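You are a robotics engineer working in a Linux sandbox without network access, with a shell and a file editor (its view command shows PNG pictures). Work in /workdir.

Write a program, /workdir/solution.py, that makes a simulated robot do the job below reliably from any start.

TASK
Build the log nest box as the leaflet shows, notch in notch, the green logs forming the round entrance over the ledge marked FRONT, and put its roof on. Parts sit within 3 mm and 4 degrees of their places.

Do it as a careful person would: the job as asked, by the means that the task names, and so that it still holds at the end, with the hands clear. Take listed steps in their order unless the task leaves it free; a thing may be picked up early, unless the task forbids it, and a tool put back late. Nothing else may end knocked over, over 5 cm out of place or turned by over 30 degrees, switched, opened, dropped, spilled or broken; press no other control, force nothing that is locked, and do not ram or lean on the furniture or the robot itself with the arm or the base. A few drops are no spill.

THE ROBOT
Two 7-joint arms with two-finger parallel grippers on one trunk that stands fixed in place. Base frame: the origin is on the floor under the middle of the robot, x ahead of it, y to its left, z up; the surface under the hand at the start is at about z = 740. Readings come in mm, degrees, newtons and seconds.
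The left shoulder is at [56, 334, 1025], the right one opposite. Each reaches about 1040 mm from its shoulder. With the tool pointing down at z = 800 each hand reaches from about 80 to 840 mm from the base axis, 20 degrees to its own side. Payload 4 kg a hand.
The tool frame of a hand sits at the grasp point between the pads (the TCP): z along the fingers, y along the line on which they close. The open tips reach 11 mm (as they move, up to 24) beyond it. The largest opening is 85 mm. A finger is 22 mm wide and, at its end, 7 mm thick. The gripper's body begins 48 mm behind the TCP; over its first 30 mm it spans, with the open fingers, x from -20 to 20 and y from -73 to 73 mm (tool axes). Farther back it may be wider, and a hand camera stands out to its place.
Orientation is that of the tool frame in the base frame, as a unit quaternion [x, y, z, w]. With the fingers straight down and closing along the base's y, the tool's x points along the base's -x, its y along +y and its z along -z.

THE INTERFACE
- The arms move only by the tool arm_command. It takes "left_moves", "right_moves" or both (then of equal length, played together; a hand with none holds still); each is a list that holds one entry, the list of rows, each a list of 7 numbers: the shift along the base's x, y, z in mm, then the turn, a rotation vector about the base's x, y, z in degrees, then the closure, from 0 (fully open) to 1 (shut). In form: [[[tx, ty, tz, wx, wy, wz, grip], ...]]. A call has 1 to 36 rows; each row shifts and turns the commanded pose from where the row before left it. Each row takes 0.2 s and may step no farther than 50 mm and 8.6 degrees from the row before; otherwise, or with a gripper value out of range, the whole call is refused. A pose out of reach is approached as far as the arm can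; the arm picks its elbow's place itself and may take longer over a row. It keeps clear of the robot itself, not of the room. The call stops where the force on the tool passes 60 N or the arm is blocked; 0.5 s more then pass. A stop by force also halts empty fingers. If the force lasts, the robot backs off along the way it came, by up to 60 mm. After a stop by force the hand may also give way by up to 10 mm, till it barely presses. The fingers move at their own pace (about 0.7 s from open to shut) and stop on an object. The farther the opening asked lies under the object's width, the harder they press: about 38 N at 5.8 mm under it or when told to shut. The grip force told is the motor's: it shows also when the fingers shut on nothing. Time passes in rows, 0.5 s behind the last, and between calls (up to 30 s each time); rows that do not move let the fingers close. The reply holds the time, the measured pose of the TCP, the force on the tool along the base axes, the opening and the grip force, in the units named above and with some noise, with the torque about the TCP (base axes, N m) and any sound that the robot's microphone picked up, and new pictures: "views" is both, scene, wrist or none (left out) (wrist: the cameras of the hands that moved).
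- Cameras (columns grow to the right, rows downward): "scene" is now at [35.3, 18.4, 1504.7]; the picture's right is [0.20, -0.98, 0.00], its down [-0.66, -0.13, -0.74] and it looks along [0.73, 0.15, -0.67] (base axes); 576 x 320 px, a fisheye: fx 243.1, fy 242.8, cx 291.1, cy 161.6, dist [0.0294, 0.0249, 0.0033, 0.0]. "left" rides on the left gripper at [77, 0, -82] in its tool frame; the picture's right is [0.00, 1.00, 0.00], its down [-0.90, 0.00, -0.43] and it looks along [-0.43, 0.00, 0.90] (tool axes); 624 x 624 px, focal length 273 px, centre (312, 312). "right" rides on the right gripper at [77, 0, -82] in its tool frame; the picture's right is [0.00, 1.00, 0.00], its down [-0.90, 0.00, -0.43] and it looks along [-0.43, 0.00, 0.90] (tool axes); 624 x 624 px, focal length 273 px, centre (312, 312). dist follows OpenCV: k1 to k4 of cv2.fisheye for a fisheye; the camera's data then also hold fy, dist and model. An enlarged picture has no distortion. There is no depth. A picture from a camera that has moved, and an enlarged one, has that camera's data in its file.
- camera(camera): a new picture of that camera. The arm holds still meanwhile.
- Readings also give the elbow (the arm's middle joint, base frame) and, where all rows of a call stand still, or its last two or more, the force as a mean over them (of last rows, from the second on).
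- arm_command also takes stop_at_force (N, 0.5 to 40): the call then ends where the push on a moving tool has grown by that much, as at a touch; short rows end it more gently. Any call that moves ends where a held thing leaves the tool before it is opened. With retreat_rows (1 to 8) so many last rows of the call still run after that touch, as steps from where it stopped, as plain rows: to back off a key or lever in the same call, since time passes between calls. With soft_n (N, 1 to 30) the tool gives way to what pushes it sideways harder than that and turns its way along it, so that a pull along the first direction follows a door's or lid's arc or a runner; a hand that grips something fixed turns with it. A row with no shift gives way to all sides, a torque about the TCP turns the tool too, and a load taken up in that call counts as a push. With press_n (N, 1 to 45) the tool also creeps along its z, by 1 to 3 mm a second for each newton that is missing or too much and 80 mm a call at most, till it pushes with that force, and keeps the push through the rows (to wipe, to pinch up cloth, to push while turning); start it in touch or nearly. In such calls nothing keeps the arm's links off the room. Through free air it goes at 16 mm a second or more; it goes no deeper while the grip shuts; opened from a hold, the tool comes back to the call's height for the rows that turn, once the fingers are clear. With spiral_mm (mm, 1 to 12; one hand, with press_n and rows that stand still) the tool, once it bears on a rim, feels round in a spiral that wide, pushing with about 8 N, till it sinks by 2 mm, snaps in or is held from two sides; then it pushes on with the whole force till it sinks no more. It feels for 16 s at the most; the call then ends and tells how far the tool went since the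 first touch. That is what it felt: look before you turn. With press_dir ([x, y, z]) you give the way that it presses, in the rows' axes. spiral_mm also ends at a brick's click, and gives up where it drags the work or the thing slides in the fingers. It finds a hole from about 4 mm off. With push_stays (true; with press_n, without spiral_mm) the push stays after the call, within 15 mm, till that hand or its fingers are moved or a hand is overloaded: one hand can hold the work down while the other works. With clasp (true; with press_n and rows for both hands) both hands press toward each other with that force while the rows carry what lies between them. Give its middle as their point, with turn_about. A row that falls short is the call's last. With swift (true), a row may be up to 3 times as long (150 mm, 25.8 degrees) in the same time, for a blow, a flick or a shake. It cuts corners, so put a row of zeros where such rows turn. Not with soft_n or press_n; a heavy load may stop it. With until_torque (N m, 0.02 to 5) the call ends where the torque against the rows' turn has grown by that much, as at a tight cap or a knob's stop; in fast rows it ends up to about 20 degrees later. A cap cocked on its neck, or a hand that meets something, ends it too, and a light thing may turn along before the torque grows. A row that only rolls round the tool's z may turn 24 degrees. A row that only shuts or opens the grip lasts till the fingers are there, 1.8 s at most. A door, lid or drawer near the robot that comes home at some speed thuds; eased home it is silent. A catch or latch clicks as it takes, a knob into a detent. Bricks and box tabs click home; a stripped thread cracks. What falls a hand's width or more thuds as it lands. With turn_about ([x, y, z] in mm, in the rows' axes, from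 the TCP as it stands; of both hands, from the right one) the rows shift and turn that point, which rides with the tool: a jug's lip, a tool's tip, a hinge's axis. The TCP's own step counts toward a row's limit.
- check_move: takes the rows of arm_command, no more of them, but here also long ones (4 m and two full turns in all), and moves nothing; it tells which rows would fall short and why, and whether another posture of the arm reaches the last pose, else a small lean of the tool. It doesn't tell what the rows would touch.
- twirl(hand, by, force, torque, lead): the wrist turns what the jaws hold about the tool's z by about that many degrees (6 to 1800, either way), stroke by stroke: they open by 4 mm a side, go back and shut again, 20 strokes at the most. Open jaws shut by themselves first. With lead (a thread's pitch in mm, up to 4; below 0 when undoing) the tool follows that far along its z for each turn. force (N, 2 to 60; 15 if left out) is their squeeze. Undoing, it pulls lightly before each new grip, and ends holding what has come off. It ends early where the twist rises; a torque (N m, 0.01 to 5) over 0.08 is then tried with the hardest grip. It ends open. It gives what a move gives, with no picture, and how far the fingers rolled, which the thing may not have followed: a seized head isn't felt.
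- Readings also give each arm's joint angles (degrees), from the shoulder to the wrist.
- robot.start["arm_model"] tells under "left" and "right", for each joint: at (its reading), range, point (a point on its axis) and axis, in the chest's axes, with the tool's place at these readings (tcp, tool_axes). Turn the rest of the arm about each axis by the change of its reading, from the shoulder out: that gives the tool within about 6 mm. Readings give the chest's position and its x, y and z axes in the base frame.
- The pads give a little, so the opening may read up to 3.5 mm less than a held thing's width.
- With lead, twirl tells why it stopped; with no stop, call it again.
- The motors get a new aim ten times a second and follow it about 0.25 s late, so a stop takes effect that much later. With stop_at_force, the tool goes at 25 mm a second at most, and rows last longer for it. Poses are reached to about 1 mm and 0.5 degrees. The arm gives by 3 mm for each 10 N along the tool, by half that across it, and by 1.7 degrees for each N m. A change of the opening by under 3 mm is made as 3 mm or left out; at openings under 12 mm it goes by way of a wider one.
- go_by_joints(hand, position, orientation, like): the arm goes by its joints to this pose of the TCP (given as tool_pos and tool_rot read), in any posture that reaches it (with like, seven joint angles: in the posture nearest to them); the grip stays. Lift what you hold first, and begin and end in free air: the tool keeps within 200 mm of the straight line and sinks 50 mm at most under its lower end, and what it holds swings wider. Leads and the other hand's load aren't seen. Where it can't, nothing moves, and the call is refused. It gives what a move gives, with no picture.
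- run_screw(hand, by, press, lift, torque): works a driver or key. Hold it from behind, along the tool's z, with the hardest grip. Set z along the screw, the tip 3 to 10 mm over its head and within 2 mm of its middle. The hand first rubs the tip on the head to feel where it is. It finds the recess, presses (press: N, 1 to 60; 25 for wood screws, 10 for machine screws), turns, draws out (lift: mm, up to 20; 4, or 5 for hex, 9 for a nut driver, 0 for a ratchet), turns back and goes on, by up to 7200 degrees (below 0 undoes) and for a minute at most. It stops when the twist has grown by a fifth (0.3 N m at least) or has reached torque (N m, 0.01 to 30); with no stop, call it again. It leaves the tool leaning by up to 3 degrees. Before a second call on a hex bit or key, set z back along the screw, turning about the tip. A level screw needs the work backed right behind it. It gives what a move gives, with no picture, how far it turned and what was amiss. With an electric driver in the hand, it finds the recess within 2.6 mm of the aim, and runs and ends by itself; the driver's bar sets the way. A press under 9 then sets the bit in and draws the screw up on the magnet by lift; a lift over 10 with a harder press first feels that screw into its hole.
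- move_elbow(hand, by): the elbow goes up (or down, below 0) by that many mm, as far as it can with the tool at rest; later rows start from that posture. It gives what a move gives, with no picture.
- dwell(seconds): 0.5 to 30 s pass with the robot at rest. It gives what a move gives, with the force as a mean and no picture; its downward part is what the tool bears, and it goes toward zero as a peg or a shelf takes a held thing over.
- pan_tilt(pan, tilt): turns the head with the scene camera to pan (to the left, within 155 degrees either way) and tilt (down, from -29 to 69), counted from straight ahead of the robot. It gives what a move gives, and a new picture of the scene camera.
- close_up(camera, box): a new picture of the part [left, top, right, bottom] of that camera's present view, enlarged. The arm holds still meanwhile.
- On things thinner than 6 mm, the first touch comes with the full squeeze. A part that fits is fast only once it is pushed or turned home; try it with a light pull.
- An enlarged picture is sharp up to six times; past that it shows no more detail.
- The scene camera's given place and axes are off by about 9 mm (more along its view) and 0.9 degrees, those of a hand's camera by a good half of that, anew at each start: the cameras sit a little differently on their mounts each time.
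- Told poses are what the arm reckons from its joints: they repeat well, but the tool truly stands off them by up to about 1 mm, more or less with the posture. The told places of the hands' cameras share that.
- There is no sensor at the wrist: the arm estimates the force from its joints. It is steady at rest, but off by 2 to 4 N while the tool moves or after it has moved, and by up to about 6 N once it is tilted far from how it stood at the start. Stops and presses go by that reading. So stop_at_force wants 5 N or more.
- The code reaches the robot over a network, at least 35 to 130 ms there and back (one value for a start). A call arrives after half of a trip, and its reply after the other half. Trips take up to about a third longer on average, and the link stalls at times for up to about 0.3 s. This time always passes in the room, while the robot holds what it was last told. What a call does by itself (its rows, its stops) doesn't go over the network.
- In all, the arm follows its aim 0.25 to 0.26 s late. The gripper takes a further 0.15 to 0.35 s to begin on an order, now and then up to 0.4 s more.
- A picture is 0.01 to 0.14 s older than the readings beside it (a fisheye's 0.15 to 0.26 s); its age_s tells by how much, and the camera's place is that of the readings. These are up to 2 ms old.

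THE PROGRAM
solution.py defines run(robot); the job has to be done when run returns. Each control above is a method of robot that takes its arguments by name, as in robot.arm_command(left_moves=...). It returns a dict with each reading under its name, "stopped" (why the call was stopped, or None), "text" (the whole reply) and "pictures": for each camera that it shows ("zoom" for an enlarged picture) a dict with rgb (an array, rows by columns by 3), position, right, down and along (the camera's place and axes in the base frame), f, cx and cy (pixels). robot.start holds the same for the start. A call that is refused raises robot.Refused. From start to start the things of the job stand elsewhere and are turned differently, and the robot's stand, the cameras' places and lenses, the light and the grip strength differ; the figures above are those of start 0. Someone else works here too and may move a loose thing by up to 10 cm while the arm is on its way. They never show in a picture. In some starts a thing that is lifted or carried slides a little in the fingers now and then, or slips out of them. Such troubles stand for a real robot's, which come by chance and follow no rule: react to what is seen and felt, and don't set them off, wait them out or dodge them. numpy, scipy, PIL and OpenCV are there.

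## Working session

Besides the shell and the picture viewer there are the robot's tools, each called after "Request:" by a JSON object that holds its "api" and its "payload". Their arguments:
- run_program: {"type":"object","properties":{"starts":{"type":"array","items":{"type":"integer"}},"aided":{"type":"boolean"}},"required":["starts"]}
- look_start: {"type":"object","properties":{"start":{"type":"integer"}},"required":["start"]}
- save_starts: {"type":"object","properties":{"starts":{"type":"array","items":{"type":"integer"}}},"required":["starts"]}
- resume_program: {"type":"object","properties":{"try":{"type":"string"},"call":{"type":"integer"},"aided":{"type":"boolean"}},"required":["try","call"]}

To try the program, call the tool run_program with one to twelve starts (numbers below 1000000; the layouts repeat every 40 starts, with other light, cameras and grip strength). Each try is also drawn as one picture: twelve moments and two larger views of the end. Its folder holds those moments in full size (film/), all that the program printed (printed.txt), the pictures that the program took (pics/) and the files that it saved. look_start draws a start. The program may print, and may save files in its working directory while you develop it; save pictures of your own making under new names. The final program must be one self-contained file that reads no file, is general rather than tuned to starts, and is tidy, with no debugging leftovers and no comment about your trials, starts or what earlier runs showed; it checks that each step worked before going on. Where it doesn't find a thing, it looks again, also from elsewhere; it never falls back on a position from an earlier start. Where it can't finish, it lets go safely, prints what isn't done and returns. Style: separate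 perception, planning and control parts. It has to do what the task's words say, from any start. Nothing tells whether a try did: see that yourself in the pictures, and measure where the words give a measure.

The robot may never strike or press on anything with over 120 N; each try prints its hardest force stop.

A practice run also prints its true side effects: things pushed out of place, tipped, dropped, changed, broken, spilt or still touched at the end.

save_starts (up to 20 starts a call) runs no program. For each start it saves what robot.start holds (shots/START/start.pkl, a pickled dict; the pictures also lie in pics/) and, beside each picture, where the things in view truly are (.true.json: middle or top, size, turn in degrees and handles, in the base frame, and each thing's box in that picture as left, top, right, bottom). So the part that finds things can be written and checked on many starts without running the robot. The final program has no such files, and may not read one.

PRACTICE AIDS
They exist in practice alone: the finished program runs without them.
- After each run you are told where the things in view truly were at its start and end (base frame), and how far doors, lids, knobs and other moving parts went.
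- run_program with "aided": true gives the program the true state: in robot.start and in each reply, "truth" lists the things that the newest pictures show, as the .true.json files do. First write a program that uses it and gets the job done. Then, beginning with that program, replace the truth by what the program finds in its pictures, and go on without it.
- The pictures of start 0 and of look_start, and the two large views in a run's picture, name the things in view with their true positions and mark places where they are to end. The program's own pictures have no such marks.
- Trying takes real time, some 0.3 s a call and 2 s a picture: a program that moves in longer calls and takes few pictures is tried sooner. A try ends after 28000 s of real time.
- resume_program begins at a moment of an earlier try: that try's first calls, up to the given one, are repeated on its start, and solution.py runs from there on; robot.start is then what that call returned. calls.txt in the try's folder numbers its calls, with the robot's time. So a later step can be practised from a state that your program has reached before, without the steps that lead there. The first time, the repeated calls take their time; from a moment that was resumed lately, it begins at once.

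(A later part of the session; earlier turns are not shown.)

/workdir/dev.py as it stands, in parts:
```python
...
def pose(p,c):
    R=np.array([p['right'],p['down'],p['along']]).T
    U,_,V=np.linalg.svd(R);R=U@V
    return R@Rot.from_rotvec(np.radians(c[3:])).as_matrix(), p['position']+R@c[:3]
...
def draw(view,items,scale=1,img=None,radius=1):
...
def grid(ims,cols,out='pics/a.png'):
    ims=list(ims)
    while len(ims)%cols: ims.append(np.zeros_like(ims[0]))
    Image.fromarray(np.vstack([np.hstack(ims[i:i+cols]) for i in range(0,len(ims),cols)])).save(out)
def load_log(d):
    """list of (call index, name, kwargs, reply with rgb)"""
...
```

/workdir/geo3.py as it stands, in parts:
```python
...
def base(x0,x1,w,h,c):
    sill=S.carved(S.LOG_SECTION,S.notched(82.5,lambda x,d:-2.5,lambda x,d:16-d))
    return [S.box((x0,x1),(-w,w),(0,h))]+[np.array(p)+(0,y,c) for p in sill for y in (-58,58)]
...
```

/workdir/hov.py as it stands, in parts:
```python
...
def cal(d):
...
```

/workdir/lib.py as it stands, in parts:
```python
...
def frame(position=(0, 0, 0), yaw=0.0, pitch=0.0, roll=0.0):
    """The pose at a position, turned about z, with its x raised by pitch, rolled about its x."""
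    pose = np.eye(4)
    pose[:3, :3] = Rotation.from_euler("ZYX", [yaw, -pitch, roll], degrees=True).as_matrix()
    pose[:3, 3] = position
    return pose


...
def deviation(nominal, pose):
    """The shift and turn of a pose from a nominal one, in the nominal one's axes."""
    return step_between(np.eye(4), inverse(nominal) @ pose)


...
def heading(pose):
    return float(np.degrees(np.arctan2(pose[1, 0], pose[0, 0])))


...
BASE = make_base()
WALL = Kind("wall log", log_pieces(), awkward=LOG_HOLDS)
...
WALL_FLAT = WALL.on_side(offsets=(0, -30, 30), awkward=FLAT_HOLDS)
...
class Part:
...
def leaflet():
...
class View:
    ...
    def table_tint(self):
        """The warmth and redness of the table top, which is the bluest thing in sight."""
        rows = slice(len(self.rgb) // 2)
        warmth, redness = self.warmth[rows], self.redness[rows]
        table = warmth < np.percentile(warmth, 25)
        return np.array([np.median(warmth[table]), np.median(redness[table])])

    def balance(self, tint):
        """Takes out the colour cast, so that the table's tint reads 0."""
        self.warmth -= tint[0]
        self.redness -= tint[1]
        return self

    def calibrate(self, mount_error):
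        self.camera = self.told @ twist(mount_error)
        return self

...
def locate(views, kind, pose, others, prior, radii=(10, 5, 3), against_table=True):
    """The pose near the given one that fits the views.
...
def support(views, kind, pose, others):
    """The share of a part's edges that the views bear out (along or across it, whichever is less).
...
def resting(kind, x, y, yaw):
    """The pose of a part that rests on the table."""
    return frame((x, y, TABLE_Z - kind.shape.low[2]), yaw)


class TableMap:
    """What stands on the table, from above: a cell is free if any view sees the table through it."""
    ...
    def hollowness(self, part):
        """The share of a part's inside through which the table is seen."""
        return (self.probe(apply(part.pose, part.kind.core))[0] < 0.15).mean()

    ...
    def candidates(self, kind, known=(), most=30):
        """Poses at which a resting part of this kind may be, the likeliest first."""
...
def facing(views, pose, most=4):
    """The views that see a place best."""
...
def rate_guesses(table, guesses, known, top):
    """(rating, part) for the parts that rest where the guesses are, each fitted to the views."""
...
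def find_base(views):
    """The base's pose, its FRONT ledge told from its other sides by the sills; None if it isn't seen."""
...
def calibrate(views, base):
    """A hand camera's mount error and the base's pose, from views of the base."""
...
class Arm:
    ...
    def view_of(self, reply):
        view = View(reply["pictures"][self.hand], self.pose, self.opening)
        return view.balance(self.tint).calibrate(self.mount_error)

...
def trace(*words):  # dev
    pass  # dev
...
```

View /workdir/runs/012_start57/film.png

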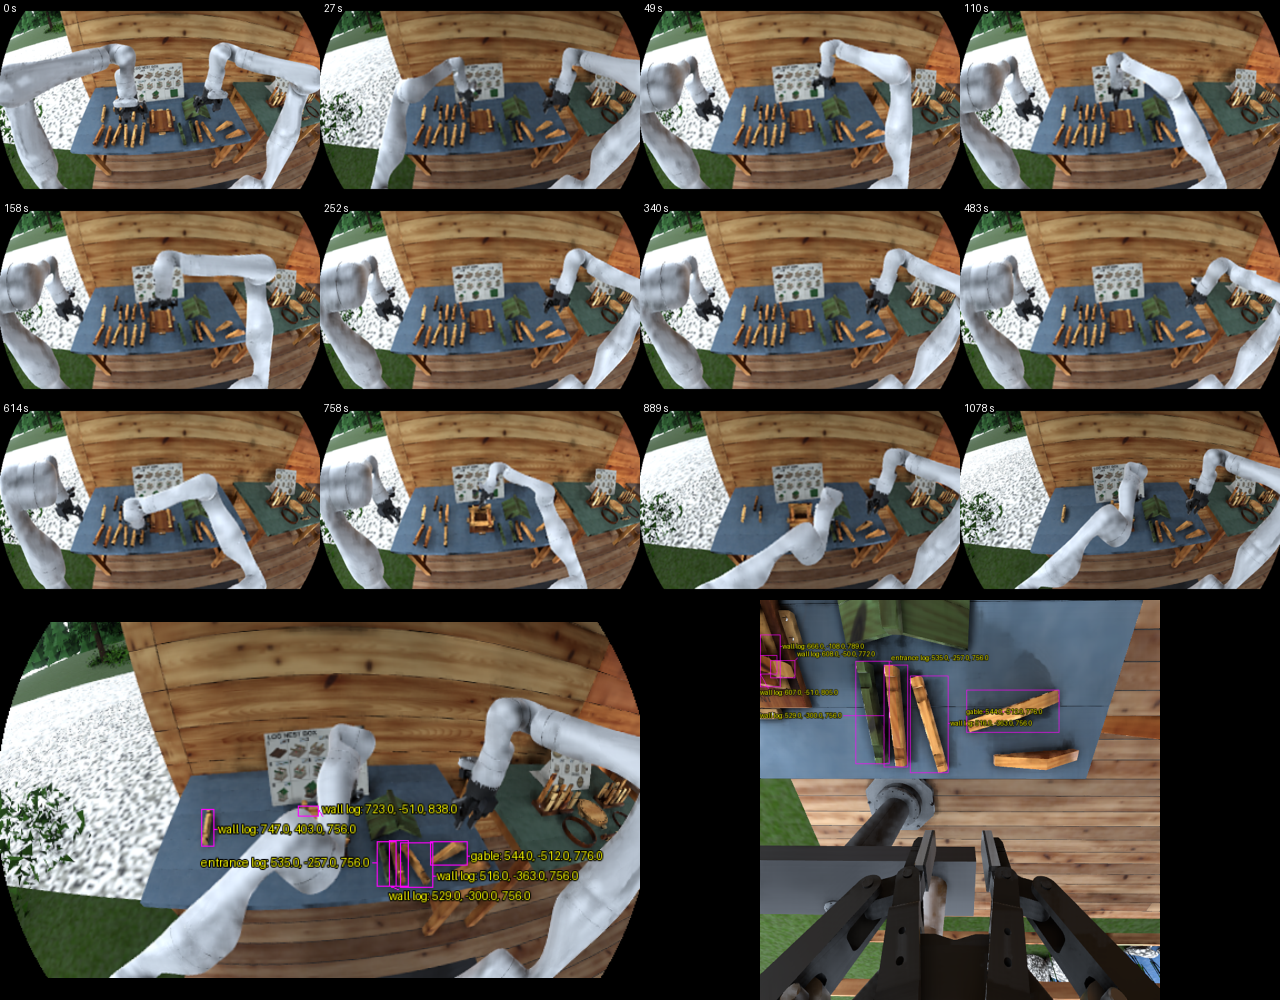

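```bash
cd /workdir
head -30 runs/012_start57/trace.txt | cut -c1-250; ls runs/012_start57/pics | head -40; cat dev.py; cat mont.py; free -m; dmesg 2>/dev/null | tail -3
```

```text
12 left [ 1.9 -0.8  7.3  0.2 -0.3  0.2] [665.1 -50.1 740.1] -0.1
23 right [ 3.4 -1.8 -2.4  0.8 -0.9 -0.2] [664.8 -50.8 734.3] -0.1
23 start missing ['up', 'wall', 'wall', 'down', 'wall', 'wall', 'gable']
28   check [ 2.4 -1.4  1.8  2.3 -1.3 -0.2] 0.24
28 found GREENFLAT [ 881. -412.  750.] [-0. -0.] 123 r0.73; wall [ 548. -504.  756.] [ 0. -0.] -73 r0.69 missing ['wall', 'down', 'wall', 'wall', 'gable']
33 found wall [760.  88. 756.] [ 0. -0.] 10 r0.71; wall [545.  77. 756.] [-0. -0.] -6 r0.58 missing ['down', 'wall', 'gable', 'roof']
39 found wall [544.  82. 756.] [ 0. -0.] -6 r0.93; wall [761.  91. 756.] [ 0. -0.] 10 r0.93; down [ 535. -257.  756.] [-0. -0.] -1 r0.76 missing ['wall', 'gable', 'roof']
45 found  missing ['down', 'wall', 'gable', 'roof']
51 found down [ 535. -257.  756.] [ 0. -0.] -1 r0.84; WALLFLAT [ 529. -304.  750.] [ 0. -0.] -3 r0.44 missing ['gable', 'roof']
51 TURN GREENFLAT right [ 880.5 -412.3] [-57.1  30.  180. ] [36.5  0.  18.9] 48.0 [ 595.1 -360.   828. ]
53   look 0.01 [-1.7  4.8  0.6]
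55 found  missing ['up', 'gable', 'roof']
60 found  missing ['up', 'wall', 'gable', 'roof']
66 found wall [ 530. -299.  756.] [ 0. -0.] -2 r0.83; up [ 523. -179.  756.] [-0.  0.] 5 r0.74 missing ['gable', 'roof']
72 found  missing ['up', 'down', 'wall', 'gable', 'roof']
78 found down [ 535. -257.  756.] [ 0. -0.] -1 r0.82; up [ 522. -180.  756.] [0. 0.] 4 r0.75; WALLFLAT [ 529. -305.  750.] [ 0. -0.] -3 r0.42 missing ['gable', 'roof']
78 TURN WALLFLAT right [ 529.4 -304.8] [ -3.1   0.  180. ] [30.   0.  16.5] 48.0 [695.1  45.  828.2]
80   look 0.32 [-5.7 -0.4  0.4]
85 found  missing ['up', 'down', 'wall', 'gable', 'roof']
90 found  missing ['up', 'down', 'wall', 'gable', 'roof']
96 found up [ 523. -179.  756.] [-0.  0.] 4 r0.78; down [ 535. -256.  756.] [-0. -0.] -1 r0.70; wall [ 530. -299.  756.] [-0. -0.] -2 r0.66 missing ['gable', 'roof']
102 found  missing ['up', 'wall', 'gable', 'roof']
108 found up [ 522. -179.  756.] [ 0. -0.] 4 r0.74 missing ['wall', 'gable', 'roof']
108 step 2, back wall log wall right [544.3  81.5] [ -6.4  20.  180. ] [-4.8  0.  17.3] 36.0 
110   look 0.62 [-3.  -0.7 -0. ]
111   look 0.66 [-1.3 -0.5  0. ]
113   grip 19.8 [ 0.8 -0.2 -1.   0.1 -0.2  0.3] [ 0.8 -1.4  1.4]
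113   look 0.62 [-1.7 -0.6 -0.7]
115     slide [ 0.2 -1.   0. ] 0.7
116   set True [-0.5 -1.2  6.6  0.1  0.2 -0.1] [-0.1 -0.6  0.4]
000_left.json
000_left.png
000_right.json
000_right.png
000_scene.json
000_scene.png
005_left.json
005_left.png
006_left.json
006_left.png
007_left.json
007_left.png
009_left.json
009_left.png
010_left.json
010_left.png
011_left.json
011_left.png
013_left.json
013_left.png
014_left.json
014_left.png
015_left.json
015_left.png
017_left.json
017_left.png
020_right.json
020_right.png
021_right.json
021_right.png
022_right.json
022_right.png
024_right.json
024_right.png
025_right.json
025_right.png
026_right.json
026_right.png
028_right.json
028_right.png
import pickle,json,glob,numpy as np,cv2
from PIL import Image
from scipy.spatial.transform import Rotation as Rot
from scipy.optimize import least_squares
def load_run(d):
    out=[]
    for j in sorted(glob.glob(d+'/pics/*.json')):
        if 'true' in j: continue
        p=json.load(open(j));p={k:(np.array(v) if isinstance(v,list) else v) for k,v in p.items()}
        p['rgb']=np.array(Image.open(j[:-5]+'.png').convert('RGB'));p['name']=j.split('/')[-1][:-5]
        out.append(p)
    return out
def pose(p,c):
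    R=np.array([p['right'],p['down'],p['along']]).T
    U,_,V=np.linalg.svd(R);R=U@V
    return R@Rot.from_rotvec(np.radians(c[3:])).as_matrix(), p['position']+R@c[:3]
def project(p,c,P):
    R,t=pose(p,c);q=(P-t)@R
    return p['f']*q[...,:2]/q[...,2:]+[p['cx'],p['cy']]
def rays(p,c,uv):
    R,t=pose(p,c);uv=np.asarray(uv,float)
    d=np.concatenate([(uv-[p['cx'],p['cy']])/p['f'],np.ones(uv.shape[:-1]+(1,))],-1)@R.T
    return t,d/np.linalg.norm(d,axis=-1,keepdims=True)
def onplane(p,c,uv,n,d0):
    t,d=rays(p,c,uv);n=np.array(n,float);s=(d0-t@n)/(d@n);return t+d*s[...,None]
def draw(view,items,scale=1,img=None,radius=1):
    import lib as S
    im=view.rgb.astype(np.uint8) if img is None else img
    if scale!=1 and img is None: im=cv2.resize(im,None,fx=scale,fy=scale,interpolation=cv2.INTER_CUBIC)
    im=np.ascontiguousarray(im)
    for shape,pose,obs in items:
        p=S.EdgeProbe(view,shape,pose,obs,2)
        for (u,v),o in zip(p.pixels,p.outline):
            cv2.circle(im,(int(round((u+0.5)*scale*16-8)),int(round((v+0.5)*scale*16-8))),int(radius*12),(255,0,255) if o else (0,255,255),-1,cv2.LINE_AA,4)
    return im
MOUNT=np.array([[0,-.9031,-.4294,77.2],[1,0,0,0],[0,-.4294,.9031,-81.3],[0,0,0,1]])
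def mkview(p,opening=85):
    import lib as S
    v=S.View(p,None,opening);v.tool=v.told@np.linalg.inv(MOUNT);v.name=p.get('name');return v
def grid(ims,cols,out='pics/a.png'):
    ims=list(ims)
    while len(ims)%cols: ims.append(np.zeros_like(ims[0]))
    Image.fromarray(np.vstack([np.hstack(ims[i:i+cols]) for i in range(0,len(ims),cols)])).save(out)
def load_log(d):
    """list of (call index, name, kwargs, reply with rgb)"""
    L=pickle.load(open(d+'/log.pkl','rb'));files=[]
    for j in sorted(glob.glob(d+'/pics/*.json')):
        if 'true' in j: continue
        files.append((j,json.load(open(j))))
    used=set()
    for name,kw,r in L:
        for c,p in r['pictures'].items():
            for j,m in files:
                if j not in used and j.endswith('_'+c+'.json') and np.allclose(m['position'],p['position'],atol=0.02):
                    used.add(j);p['file']=j[:-5]+'.png';break
    return L
def pic(p):
    q=dict(p);q['rgb']=np.array(Image.open(p['file']).convert('RGB'));return q
def view_of(r,hand):
    import lib as S
    T=np.eye(4);T[:3,:3]=Rot.from_quat(r[hand+'_tool_rot']).as_matrix();T[:3,3]=r[hand+'_tool_pos']
    v=S.View(pic(r['pictures'][hand]),T,r[hand+'_gripper_width']);v.name=r['pictures'][hand]['file'].split('/')[-1];return v
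def views_of(d,hand,first=0,n=999):
    L=load_log(d);return [view_of(r,hand) for nm,kw,r in [e for e in L[1:] if hand in e[2]['pictures']][first:first+n]]
np.set_printoptions(suppress=True,linewidth=200,precision=2)

def survey007(st):
    import lib as S
    o=pickle.load(open('cal007.pkl','rb'))[st];out={}
    for hand in o:
        V=views_of(f'runs/007_start{st}',hand,0,10)
        out[hand]=[v.balance(o[hand][0]).calibrate(o[hand][1]) for v in V]
    return out,S.Part(S.BASE,o['left'][2])
def truth(st):
    T={}
    for f in glob.glob(f'shots/{st%40}/pics/*.true.json'):
        for t in json.load(open(f))['things']: T[(t['name'],*t['centre'])]=t
    return list(T.values())
import sys
from PIL import Image
def mont(paths,out,cols=2,rot=0,scale=1.0):
    ims=[Image.open(p).convert('RGB').rotate(rot) for p in paths]
    ims=[i.resize((int(i.width*scale),int(i.height*scale)),Image.LANCZOS) for i in ims]
    w=max(i.width for i in ims);h=max(i.height for i in ims)
    rows=(len(ims)+cols-1)//cols
    M=Image.new('RGB',(w*cols,h*rows))
    for k,i in enumerate(ims): M.paste(i,((k%cols)*w,(k//cols)*h))
    M.save(out)
if __name__=='__main__':
    mont(sys.argv[5:],sys.argv[1],int(sys.argv[2]),int(sys.argv[3]),float(sys.argv[4]))
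               total        used        free      shared  buff/cache   available
Mem:            3984         364        3564          13         283        3620
Swap:              0           0           0
```

```bash
cd /workdir && cat hov.py | head -30; cat t18.py | head -30; cat > rp.py <<'E'
"""replay helpers: rebuild views of a run"""
import re, sys, pickle, numpy as np, cv2, dev, lib as S
from PIL import Image
def calib(d):
    out={}
    for l in open(d+'/trace.txt'):
        m=re.match(r'\d+ (left|right) \[(.*?)\] \[(.*?)\] (\S+)',l)
        if m: out[m[1]]=(np.array(m[2].split(),float),np.array(m[3].split(),float),float(m[4]))
    return out
class Run:
    def __init__(s,d):
        s.d=d;s.L=dev.load_log(d);s.cal=calib(d);s.tint={}
        for h in ('left','right'):
            s.tint[h]=np.median([dev.view_of(s.L[i][2],h).table_tint() for i in s.idx(h)[:5]],axis=0)
        s.base=S.Part(S.BASE,S.frame((*s.cal['left'][1][:2],740),s.cal['left'][2]))
    def idx(s,h,a=1,b=10**6): return [i for i,e in enumerate(s.L) if a<=i<=b and h in e[2]['pictures']]
    def view(s,i,h=None,cal=True):
        h=h or [c for c in s.L[i][2]['pictures'] if c!='scene'][0]
        v=dev.view_of(s.L[i][2],h).balance(s.tint[h]);v.call=i;v.hand=h
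        return v.calibrate(s.cal[h][0]) if cal else v
    def views(s,a,b): return [s.view(i) for i in range(a,b+1) if s.L[i][2]['pictures']]
    def built(s,n): return [s.base]+[S.Part(sl.kind,s.base.pose@sl.pose) for sl in S.leaflet()[:n]]
E
python3 - <<'E'
from rp import *
R=Run('runs/012_start57');print(R.tint)
V=R.views(13,23);print([v.call for v in V])
dev.grid([cv2.resize(dev.draw(v,[(S.BASE.shape,R.base.pose,[])]),(500,500)) for v in V[3:]],4)
E
```

```text
# collects hover views with the expected in-hand pose from runs
from dev import *; import lib as S, re,sys
def P(r,h):
    T=np.eye(4);T[:3,:3]=Rot.from_quat(r[h+'_tool_rot']).as_matrix();T[:3,3]=r[h+'_tool_pos'];return T
def cal(d):
    import os
    if os.path.exists(d+'/cal.pkl'): return pickle.load(open(d+'/cal.pkl','rb'))
    o={}
    for hand in ('left','right'):
        W=views_of(d,hand,0,10);tint=np.median([v.table_tint() for v in W[:5]],axis=0)
        for v in W: v.balance(tint)
        b=S.find_base(W[:5]);m,b=S.calibrate(W[5:]+S.facing(W[:5],b,2),b);o[hand]=(tint,m,b)
    pickle.dump(o,open(d+'/cal.pkl','wb'));return o
def hovers(d):
    L=load_log(d);C=cal(d);out=[];lines=open(d+'/trace.txt').read().split('\n')
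    for l in lines:
        m=re.match(r'(\d+) (step.*|relay) (left|right) \[(.*?)\] \[(.*?)\]',l)
        if m: name,h,xy,ang=m[2],m[3],np.array(m[4].split(),float),np.array(m[5].split(),float);looks=[]
        if '  look' in l: looks.append(int(l.split()[0]))
        if '  grip' in l: g=int(l.split()[0])
        if '  hover' in l and name!='relay':
            i=int(l.split()[0]);kind=S.ROOF if 'roof' in name else S.GABLE if 'gable' in name else S.HOLE_UP if 'hole up' in name else S.HOLE_DOWN if 'hole down' in name else S.WALL
            mk=lambda j:view_of(L[j][2],h).balance(C[h][0]).calibrate(C[h][1])
            p=S.resting(kind,*xy,ang[0])
            for j in looks[-2:]: p=S.locate([mk(j)],kind,p,[],S.ON_TABLE)
            out.append((d[9:]+':%d'%i,kind,mk(i),P(L[i][2],h)@S.inverse(P(L[g][2],h))@p))
    return out
from hov import *
from lib import *
import time
def views_between(d,C,a,b):
    L=load_log(d);return [view_of(r,h).balance(C[h][0]).calibrate(C[h][1]) for n,kw,r in L[a:b+1] for h in C if h in r['pictures']]
ALL=Counter({'wall log':14,'green log':2,'gable':2,'roof':1})
if __name__=='__main__':
  for st,a,b,nb in ((50,1,23,0),(52,1,23,0),(0,79,83,5),(48,83,87,4),(43,57,61,2)):
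    d=f'runs/010_start{st}';C=cal(d);base=Part(BASE,C['left'][2])
    top=TableMap(views_between(d,C,1,23)).top()
    T=TableMap(views_between(d,C,a,b));t=time.time()
    built=[base]+[Part(s.kind,base.pose@s.pose) for s in leaflet()[:nb]]
    F=find_parts(T,ALL,built,top)
    print(st,round(time.time()-t),len(find_parts.rated),top.low[:2],top.high[:2],[f'{p.kind.name} {p.pose[0,3]:.0f},{p.pose[1,3]:.0f} {p.rating:.2f}' for p in F])
    print('   rest',[f'{p.kind.name} {p.pose[0,3]:.0f},{p.pose[1,3]:.0f} {r:.2f}' for r,p in sorted(find_parts.rated,key=lambda x:-x[0]) if not any(p.kind is q.kind and np.linalg.norm(p.pose-q.pose)<4 for q in F)][:6])
{'left': array([-0.3 , -0.22], dtype=float32), 'right': array([-0.28, -0.2 ], dtype=float32)}
[14, 15, 16, 17, 18, 19, 20, 21, 22, 23]
```

View /workdir/pics/a.png

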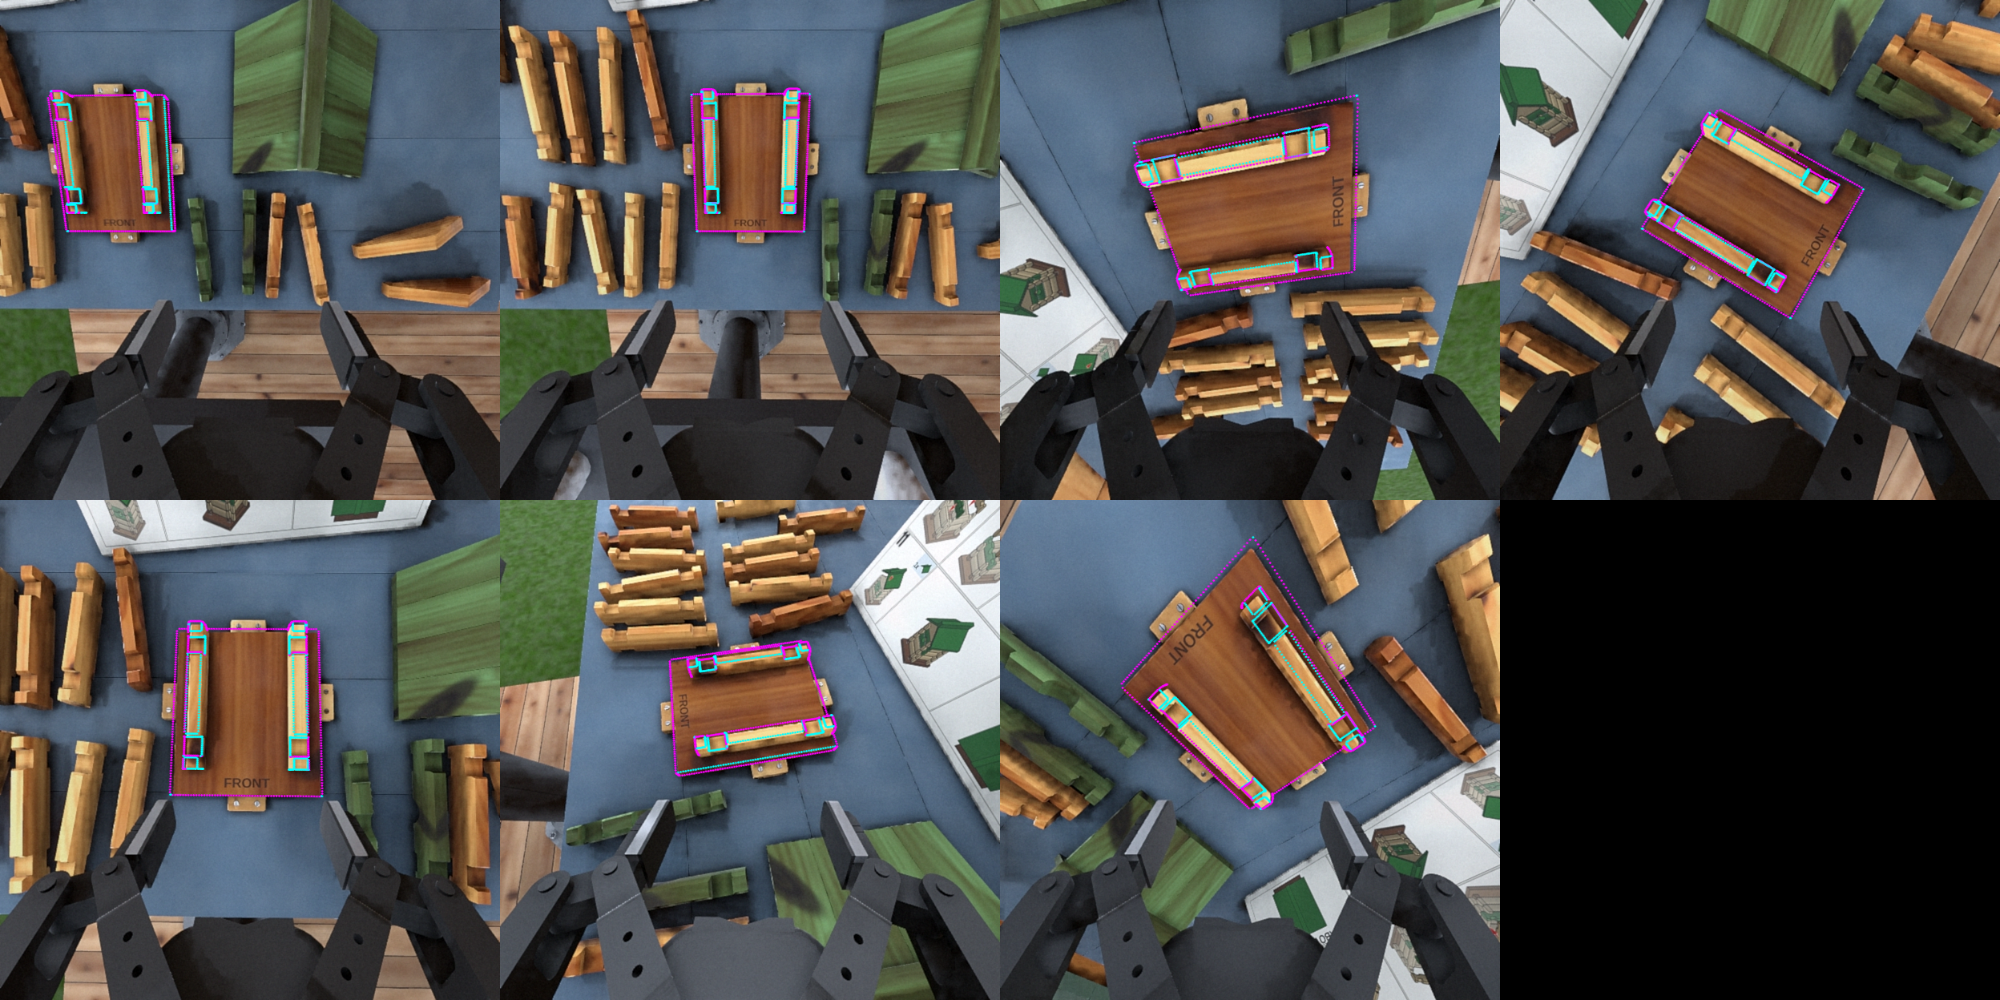

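```bash
cd /workdir && python3 - <<'E'
from rp import *
from lib import *
R=Run('runs/012_start57')
V=[R.view(i,cal=False) for i in R.idx('right',1,23)]
wide,close=V[:5],V[5:]
b=find_base(wide);print(b[:3,3],heading(b))
for v in close+facing(wide,b,2):
    p=locate([v], BASE, b, [], (15, 15, 10, 1, 1, 2), (20, 14, 9, 5, 3))
    print(v.call,deviation(R.base.pose,p),support([v],BASE,p,[]))
m,bb=calibrate(close+facing(wide,b,2),b);print(m,bb[:3,3])
for v in close+facing(wide,b,2):
    v.calibrate(m);print(v.call,support([v],BASE,bb,[]))
E
grep -h -E "^[0-9]+ (left|right)" runs/01[02]_*/trace.txt
```

```text
[656.47 -52.88 740.  ] -0.22404048324628142
19 [-9.11 -5.99 12.72  3.77 -1.02  0.05] 0.32108662
20 [-3.25  3.33 -9.59 -0.01  0.52 -0.22] 0.82413596
21 [-5.79 -1.84 -9.18 -0.56  0.41 -0.1 ] 0.8417437
22 [  0.58  -4.64 -11.33  -0.35  -0.47  -0.43] 0.81339675
23 [-12.57   3.25  15.41  -1.77  -0.81   0.23] 0.34436414
18 [-8.62 -2.79 -6.08 -0.55  0.54 -0.12] 0.84838545
16 [-7.05 -2.82 -9.35 -0.91 -0.02 -0.12] 0.81869096
[ 3.42 -1.79 -2.36  0.77 -0.87 -0.16] [664.8  -50.76 734.33]
19 0.28429946
20 0.81820357
21 0.84172755
22 0.81620806
23 0.21029983
18 0.7718344
16 0.83971006
12 left [ 2.3 -1.6  4.3  0.1  0.1 -0.1] [664.9  99.8 739.4] -0.1
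23 right [ 2.8 -2.2 -7.2 -0.2  0.2 -0.2] [666.4 101.  739.1] 0.03
12 left [-1.3 -0.2  1.8 -0.1  0.5 -0. ] [665.1  50.9 739.7] -0.26
23 right [-3.7  4.1  0.5  0.1  0.  -0.2] [665.4  50.5 739.3] -0.03
12 left [-0.1 -0.7 -0.3 -0.5  0.1  0.3] [715.5  51.3 739.3] -0.06
23 right [ 4.9 -2.4 -4.8 -0.  -0.2 -0.4] [715.4  50.1 740.1] 0.06
12 left [-3.7 -1.5 -8.2  0.7  0.   0.7] [716.2   0.6 739.2] -0.05
23 right [-0.4 -6.9 -2.8 -0.6  0.   0.1] [716.1   0.2 738.9] 0.03
12 left [ 3.   0.9  0.2 -0.2  0.3  0.1] [715.1 -50.2 740. ] -0.24
23 right [  2.   -0.6 -12.8   0.3   0.1  -0. ] [716.1 -51.1 739.7] -0.16
12 left [-6.4 -2.6  2.1 -0.1 -0.2  0.3] [664.1  -0.1 739.7] -0.22
23 right [ 0.4 -2.1  4.3  0.3 -0.4  0.7] [665.6   0.3 740.7] 0.02
12 left [-4.6  0.9  8.5 -0.4  0.5 -0. ] [715.4 -99.7 738.7] -0.02
23 right [ 4.2 -1.6  3.5 -0.  -0.4  0.2] [714.  -99.1 740.2] -0.03
12 left [-2.1 -2.  -1.5  0.3  0.1  0.5] [665.1  -0.1 738.7] -0.08
23 right [ 3.6  2.3  1.1 -0.4  0.2  0.4] [666.    1.3 740.2] 0.03
12 left [ 3.  -0.  -2.3  0.5  0.3  0.3] [665.1   0.3 739.1] -0.13
23 right [ 0.3  5.4 -3.  -0.  -1.3  0.1] [665.8  -0.6 740.5] 0.13
12 left [-1.6  2.  -4.5  0.   0.3  0.3] [665.3 -50.  739.3] -0.13
23 right [ 1.2  1.5 -3.5 -0.5  0.4  0.3] [664.9 -49.  740.1] -0.09
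12 left [-6.6  3.4  5.5  0.4 -0.2 -0.1] [665.   99.1 739.3] 0.08
23 right [-2.5 -4.2 -6.1 -0.2  0.1 -0.1] [664.7 100.6 740. ] 0.13
12 left [-7.8 -3.9 -5.2 -0.2  0.7 -0.1] [665.1   0.6 739.7] -0.04
23 right [ 3.1  2.4  0.5 -0.1 -0.2  0.2] [663.9  -0.1 740. ] 0.01
12 left [ 2.5 -1.8  4.2  0.1  0.1 -0.1] [664.9  99.8 739.5] -0.19
23 right [ 2.8 -2.6 -8.2 -0.2  0.2 -0.3] [666.4 101.3 740. ] 0.07
12 left [-1.2 -0.8  2.8 -0.2  0.5 -0.1] [665.2  51.3 738.4] -0.06
23 right [-3.7  3.7  0.1  0.  -0.  -0.4] [664.7  50.9 739.5] 0.17
12 left [-3.9 -2.8 -9.1  0.5  0.1  0.7] [716.4   0.3 739.9] -0.04
23 right [-0.1 -6.5 -3.2 -0.5 -0.   0.1] [716.3   0.1 739.6] 0.02
12 left [ 3.9  1.4  0.8 -0.2  0.1 -0.1] [715.  -49.8 739.3] -0.04
23 right [  2.   -1.  -13.3   0.2   0.1  -0.2] [716.  -51.  740.2] -0.02
12 left [-2.1 -1.3 -1.6  0.3  0.   0.5] [664.8   0.  738.7] -0.07
23 right [ 3.6  2.4  1.1 -0.4  0.2  0.3] [666.    1.2 740.1] 0.07
12 left [-1.7  2.5 -4.7  0.1  0.3  0.3] [665.2 -50.  739.6] -0.15
23 right [ 1.7  2.  -3.3 -0.4  0.3  0.2] [664.9 -49.  739.9] 0.03
12 left [-6.5  3.7  6.1  0.4 -0.3 -0.1] [665.2  99.1 738.9] 0.03
23 right [-2.8 -4.3 -6.2 -0.2  0.2 -0.2] [664.6 100.7 740. ] 0.19
12 left [ 0.2 -0.1  0.8 -0.2 -0.1  0.4] [715.6  49.3 739.4] -0.07
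23 right [-4.5 -2.9 -7.9 -0.2 -0.3  0.5] [714.7  49.7 739.8] -0.07
12 left [ 0.9  0.6 14.2  0.4  0.4  0.2] [664.7  -0.2 739.8] -0.2
23 right [-5.2 -4.6 -1.3 -0.5 -0.5 -0.2] [665.7  -1.4 739.4] -0.03
12 left [ 1.4 -1.1  3.8 -0.4 -0.6  0.2] [664.1 100.5 739.4] -0.15
23 right [-1.8  1.5 -7.8 -0.8 -0.6 -0.2] [665.6 100.9 740.4] 0.13
12 left [-3.9  4.9 -0.3  0.2 -0.1 -0.1] [664.6 100.  739. ] 0.03
23 right [ 0.4  0.5  8.4 -0.2  0.   0.2] [665.6 100.4 740.3] 0.18
12 left [ 1.9 -0.8  7.3  0.2 -0.3  0.2] [665.1 -50.1 740.1] -0.1
23 right [ 3.4 -1.8 -2.4  0.8 -0.9 -0.2] [664.8 -50.8 734.3] -0.1
```

```bash
cd /workdir && python3 - <<'E'
from rp import *
ims=[]
for d,a,b in (('runs/012_start0',169,173),('runs/012_start50',133,138)):
    R=Run(d);V=R.views(a,b)[:5];print([v.call for v in V])
    ims+=[cv2.resize(v.rgb.astype(np.uint8)[:440,60:564],None,fx=.8,fy=.8) for v in V]
dev.grid(ims,5)
E
```

```text
[169, 170, 171, 172, 173]
[134, 135, 136, 137, 138]
```

View /workdir/pics/a.png

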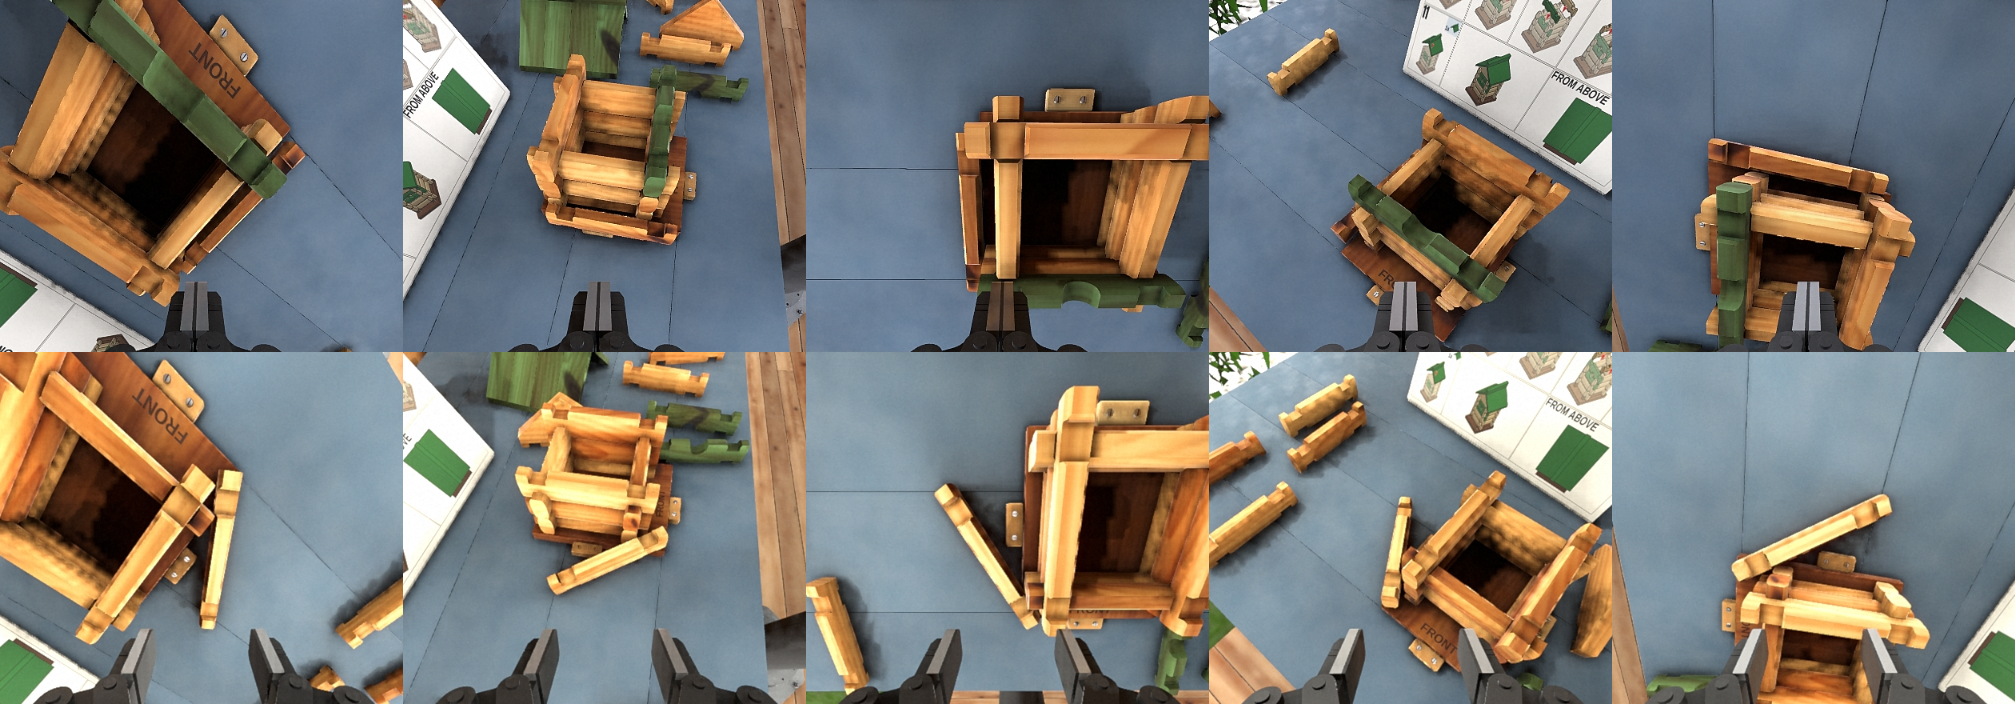

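```bash
cd /workdir && tail -22 runs/012_start45/trace.txt | cut -c1-170; echo; sed -n '/^5[0-9] /p' runs/012_start56/trace.txt | cut -c1-170; python3 - <<'E'
from rp import *
ims=[]
for d,a,b in (('runs/012_start54',106,111),('runs/012_start56',54,59),('runs/012_start45',87,91)):
    R=Run(d);V=R.views(a,b)[-5:];print([v.call for v in V])
    ims+=[cv2.resize(v.rgb.astype(np.uint8)[:440,60:564],None,fx=.8,fy=.8) for v in V]
dev.grid(ims,5)
E
```

```text
183   look 0.84 [-0.6 -0.2 -0.1]
184   look 0.86 [-0.1  0.   0. ]
186   grip 20.0 [ 0.5  0.4 -0.6 -0.   0.2  0.1] [-0.6 -1.2  0.5]
186   look 0.78 [ 0.5 -0.4  0.2]
188     slide [0. 0. 0.] 0.82
189   set False [-0.2  0.   0.  -0.1 -0.3  0.4] [ 0.1 -1.5  2.6]
191 step 8, back wall log wall right [ 714.6 -619.8] [ 30.  45. 180.] [-9.9  0.  15.7] 36.0 
192   look 0.74 [-0.  -0.6  0.6]
193   look 0.69 [-0.8 -0.1 -0.1]
195   grip 20.0 [ 0.4 -0.7 -0.1 -0.1  0.5 -0. ] [ 1.1 -0.2 -0.4]
195   look 0.76 [ 0.  -1.   0.4]
197     slide [0. 0. 0.] 0.7
198   set False [ 0.1 -0.4  1.   0.1 -0.3 -0.1] [-0.2 -1.6  4.3]
200   check [-0.1 -0.7  0.3 -1.2  0.5 -0.2] 0.65
200 step 8, front green log down right [ 594.8 -319.7] [ -0.  10. 180.] [21.6  0.  16.5] 36.0 
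201   look 0.75 [-0.4  0.2 -0.3]
202   look 0.77 [-0.3  0.2 -0.1]
204   grip 20.0 [ 0.2 -0.1 -0.   0.2 -0.1 -0.1] [ 0.4 -0.8  1.9]
204   look 0.63 [-0.1 -1.4  0.9]
206     slide [0. 0. 0.] 0.59
207   set False [ 0.2  0.3  0.5 -0.   0.  -0.4] [ 0.7 -0.4  2.5]
209   check [-0.6 -0.9  0.2 -1.4 -0.4  0.1] 0.51

51   check [ 0.1  0.2 -0.6  2.4 -0.8  0.2] 0.77
51 step 3, right wall log wall left [ 515.9 -165. ] [ -6.3  10.  180. ] [-2.4  0.  16.5] 36.0 
52   look 0.76 [-0.8 -0.1  0. ]
53   look 0.11 [-2.9 -5.3 -0.1]
59 found  missing ['wall']
[107, 108, 109, 110, 111]
[55, 56, 57, 58, 59]
[87, 88, 89, 90, 91]
```

View /workdir/pics/a.png

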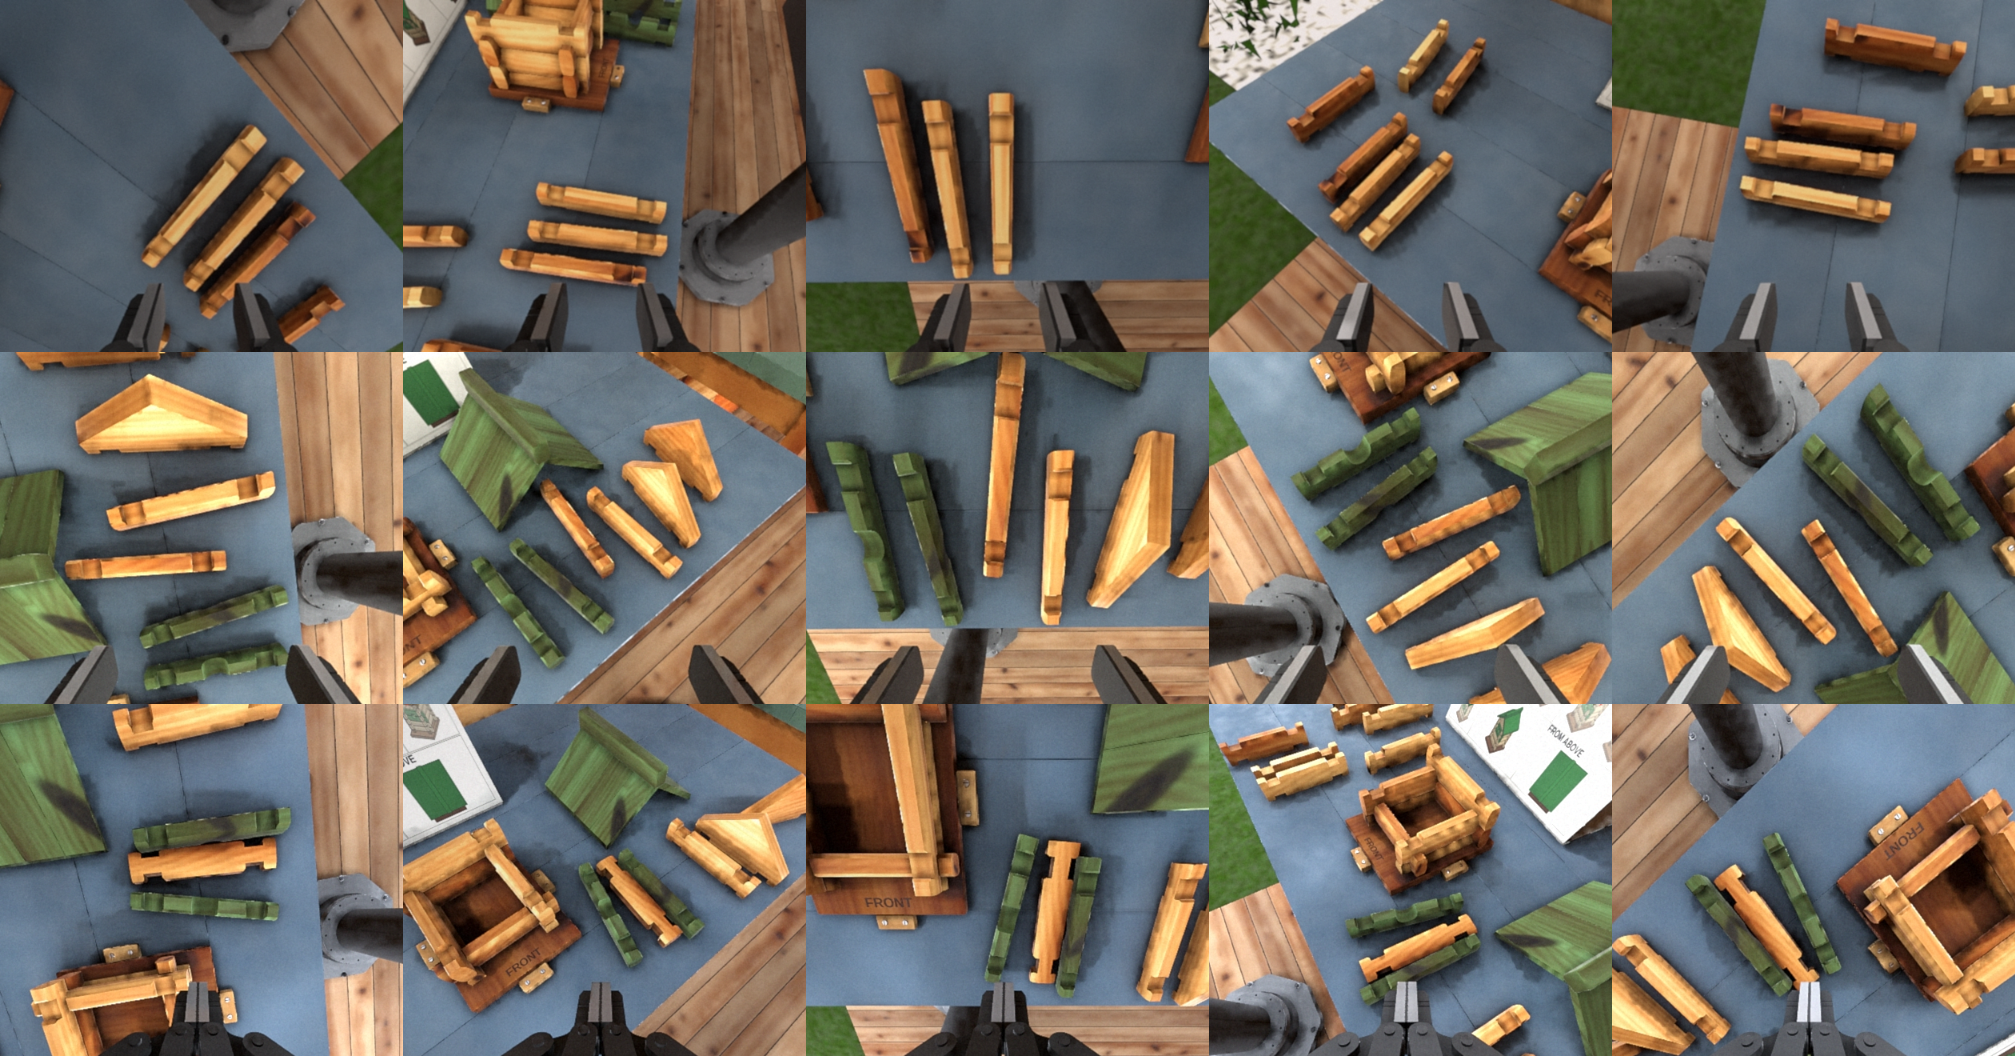

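```bash
cd /workdir && cp -r src src_ctx3 && cat > t30.py <<'E'
from rp import *
from lib import *
import time
R=Run('runs/012_start54')
top=TableMap(R.views(1,23)).top();print(top.low,top.high)
P=lambda k,x,y,a:Part(k,resting(k,x,y,a))
known=R.built(6)+[P(WALL,770,363,10),P(WALL,771,443,13),P(WALL,582,476,0)]
T=TableMap(R.views(107,111))
for kind in (WALL,WALL_FLAT):
    C=T.candidates(kind,known);print(kind.name,[(int(p[0,3]),int(p[1,3]),int(heading(p))) for p in C])
    for r,p in rate_guesses(T,[Part(kind,p) for p in C],known,top): print('  ',round(r,2),p.pose[:2,3],round(heading(p.pose)),T.hollowness(p))
E
python3 t30.py; grep -E "^(9|10|11)[0-9] |^9[0-9] " runs/012_start54/trace.txt | cut -c1-150
```

```text
[ 408. -648.    0.] [1029.  648. 1480.]
wall [(522, 270, 0), (522, 321, 4), (597, 498, 0), (543, 363, 4), (816, -45, -52), (822, 468, 12), (402, 27, -88), (399, -150, 88), (387, 252, 15), (429, 261, 12), (402, -36, 88), (828, 387, 4), (870, 390, 4), (771, -54, 84), (723, 645, 0), (750, -159, 12), (636, -111, -12)]
   0.65 [522.98 270.39] -1 0.0
   0.84 [518.3  320.03] 3 0.0
   0.78 [538.43 361.73] 2 0.0
   0.42 [820.34 -53.23] -55 0.006857555341674687
   0.6 [800.05 -24.51] -54 0.0
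   0.43 [821.8  -55.36] -55 0.00733878729547642
   -0.27 [771. -54.] 84 0.027189605389797884
   0.0 [769.12 -71.9 ] 84 0.0
   0.0 [761.47 -48.41] 90 0.0
   0.0 [ 746.48 -155.29] 14 0.0
   0.58 [ 736.33 -159.25] 14 0.0
   -0.04 [ 764.79 -152.58] 13 0.032723772858517804
   0.44 [ 634.05 -101.56] -17 0.003970163618864293
   0.5 [632.04 -98.51] -15 0.002165543792107796
   0.0 [ 664.72 -113.66] -10 0.0
WALLFLAT [(540, 363, 0), (519, 321, 0), (522, 270, 0), (597, 498, 0), (825, -72, -56), (396, 21, 88), (393, -150, 88), (396, -36, 88), (774, -60, 80), (825, 474, 4), (828, 474, 4), (831, 474, 4), (834, 474, 4), (360, 45, 48)]
   -0.03 [537.88 362.33] 1 0.04042348411934552
   -1.13 [524.95 360.56] 1 0.13859480269489893
   -0.74 [552.51 362.44] 2 0.09793070259865255
   -0.55 [516.62 318.53] 3 0.08205004812319538
   -1.64 [498.1  317.78] 2 0.1893647738209817
   -1.14 [534.92 319.62] 2 0.1391963426371511
   -1.36 [523.23 274.88] -1 0.16698748796920115
   -2.06 [505.19 274.79] 0 0.23820981713185754
   -1.98 [540.37 274.32] -1 0.22870548604427335
   0.18 [585.93 484.74] 0 0.03260346487006737
   0.2 [586.01 484.63] 0 0.03248315688161694
   -1.35 [618.56 485.71] 0 0.13799326275264678
   0.62 [814.16 -56.11] -55 0.0
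   -0.47 [774. -60.] 80 0.04679980750721848
   0.0 [768.52 -80.46] 81 0.0
   -0.51 [768.58 -44.86] 84 0.050890279114533206
91   look 0.69 [ 0.5 -0.7 -0.5]
92   look 0.73 [ 0.1 -0.1  0.3]
94   grip 19.9 [-0.3 -0.2  0.3 -0.1  0.1  0.1] [1.6 1.4 0.3]
94   look 0.73 [-0.1 -1.3 -0.2]
96     slide [0. 0. 0.] 0.72
97   set False [ 0.3  0.2  0.3  0.2 -0.1  0.1] [0.1 2.3 4. ]
99   check [ 0.6 -1.   0.6  3.  -0.6  0.1] 0.8
99 step 6, back wall log wall right [524.8 269. ] [ -4.7  30.  180. ] [-7.   0.  17.3] 36.0 
100   look 0.77 [ 0.3 -1.4  0.5]
101   look 0.68 [ 0.5 -0.2 -0. ]
103   grip 19.9 [ 0.2  0.1  0.2 -0.1  0.2  0. ] [0.4 0.8 1.2]
103   look 0.65 [-0.6 -1.5 -0.1]
104 DROPPED at [518.7 268.7 818.3]
111 found WALLFLAT [814. -55. 750.] [-0.  0.] -55 r0.73 missing []
```

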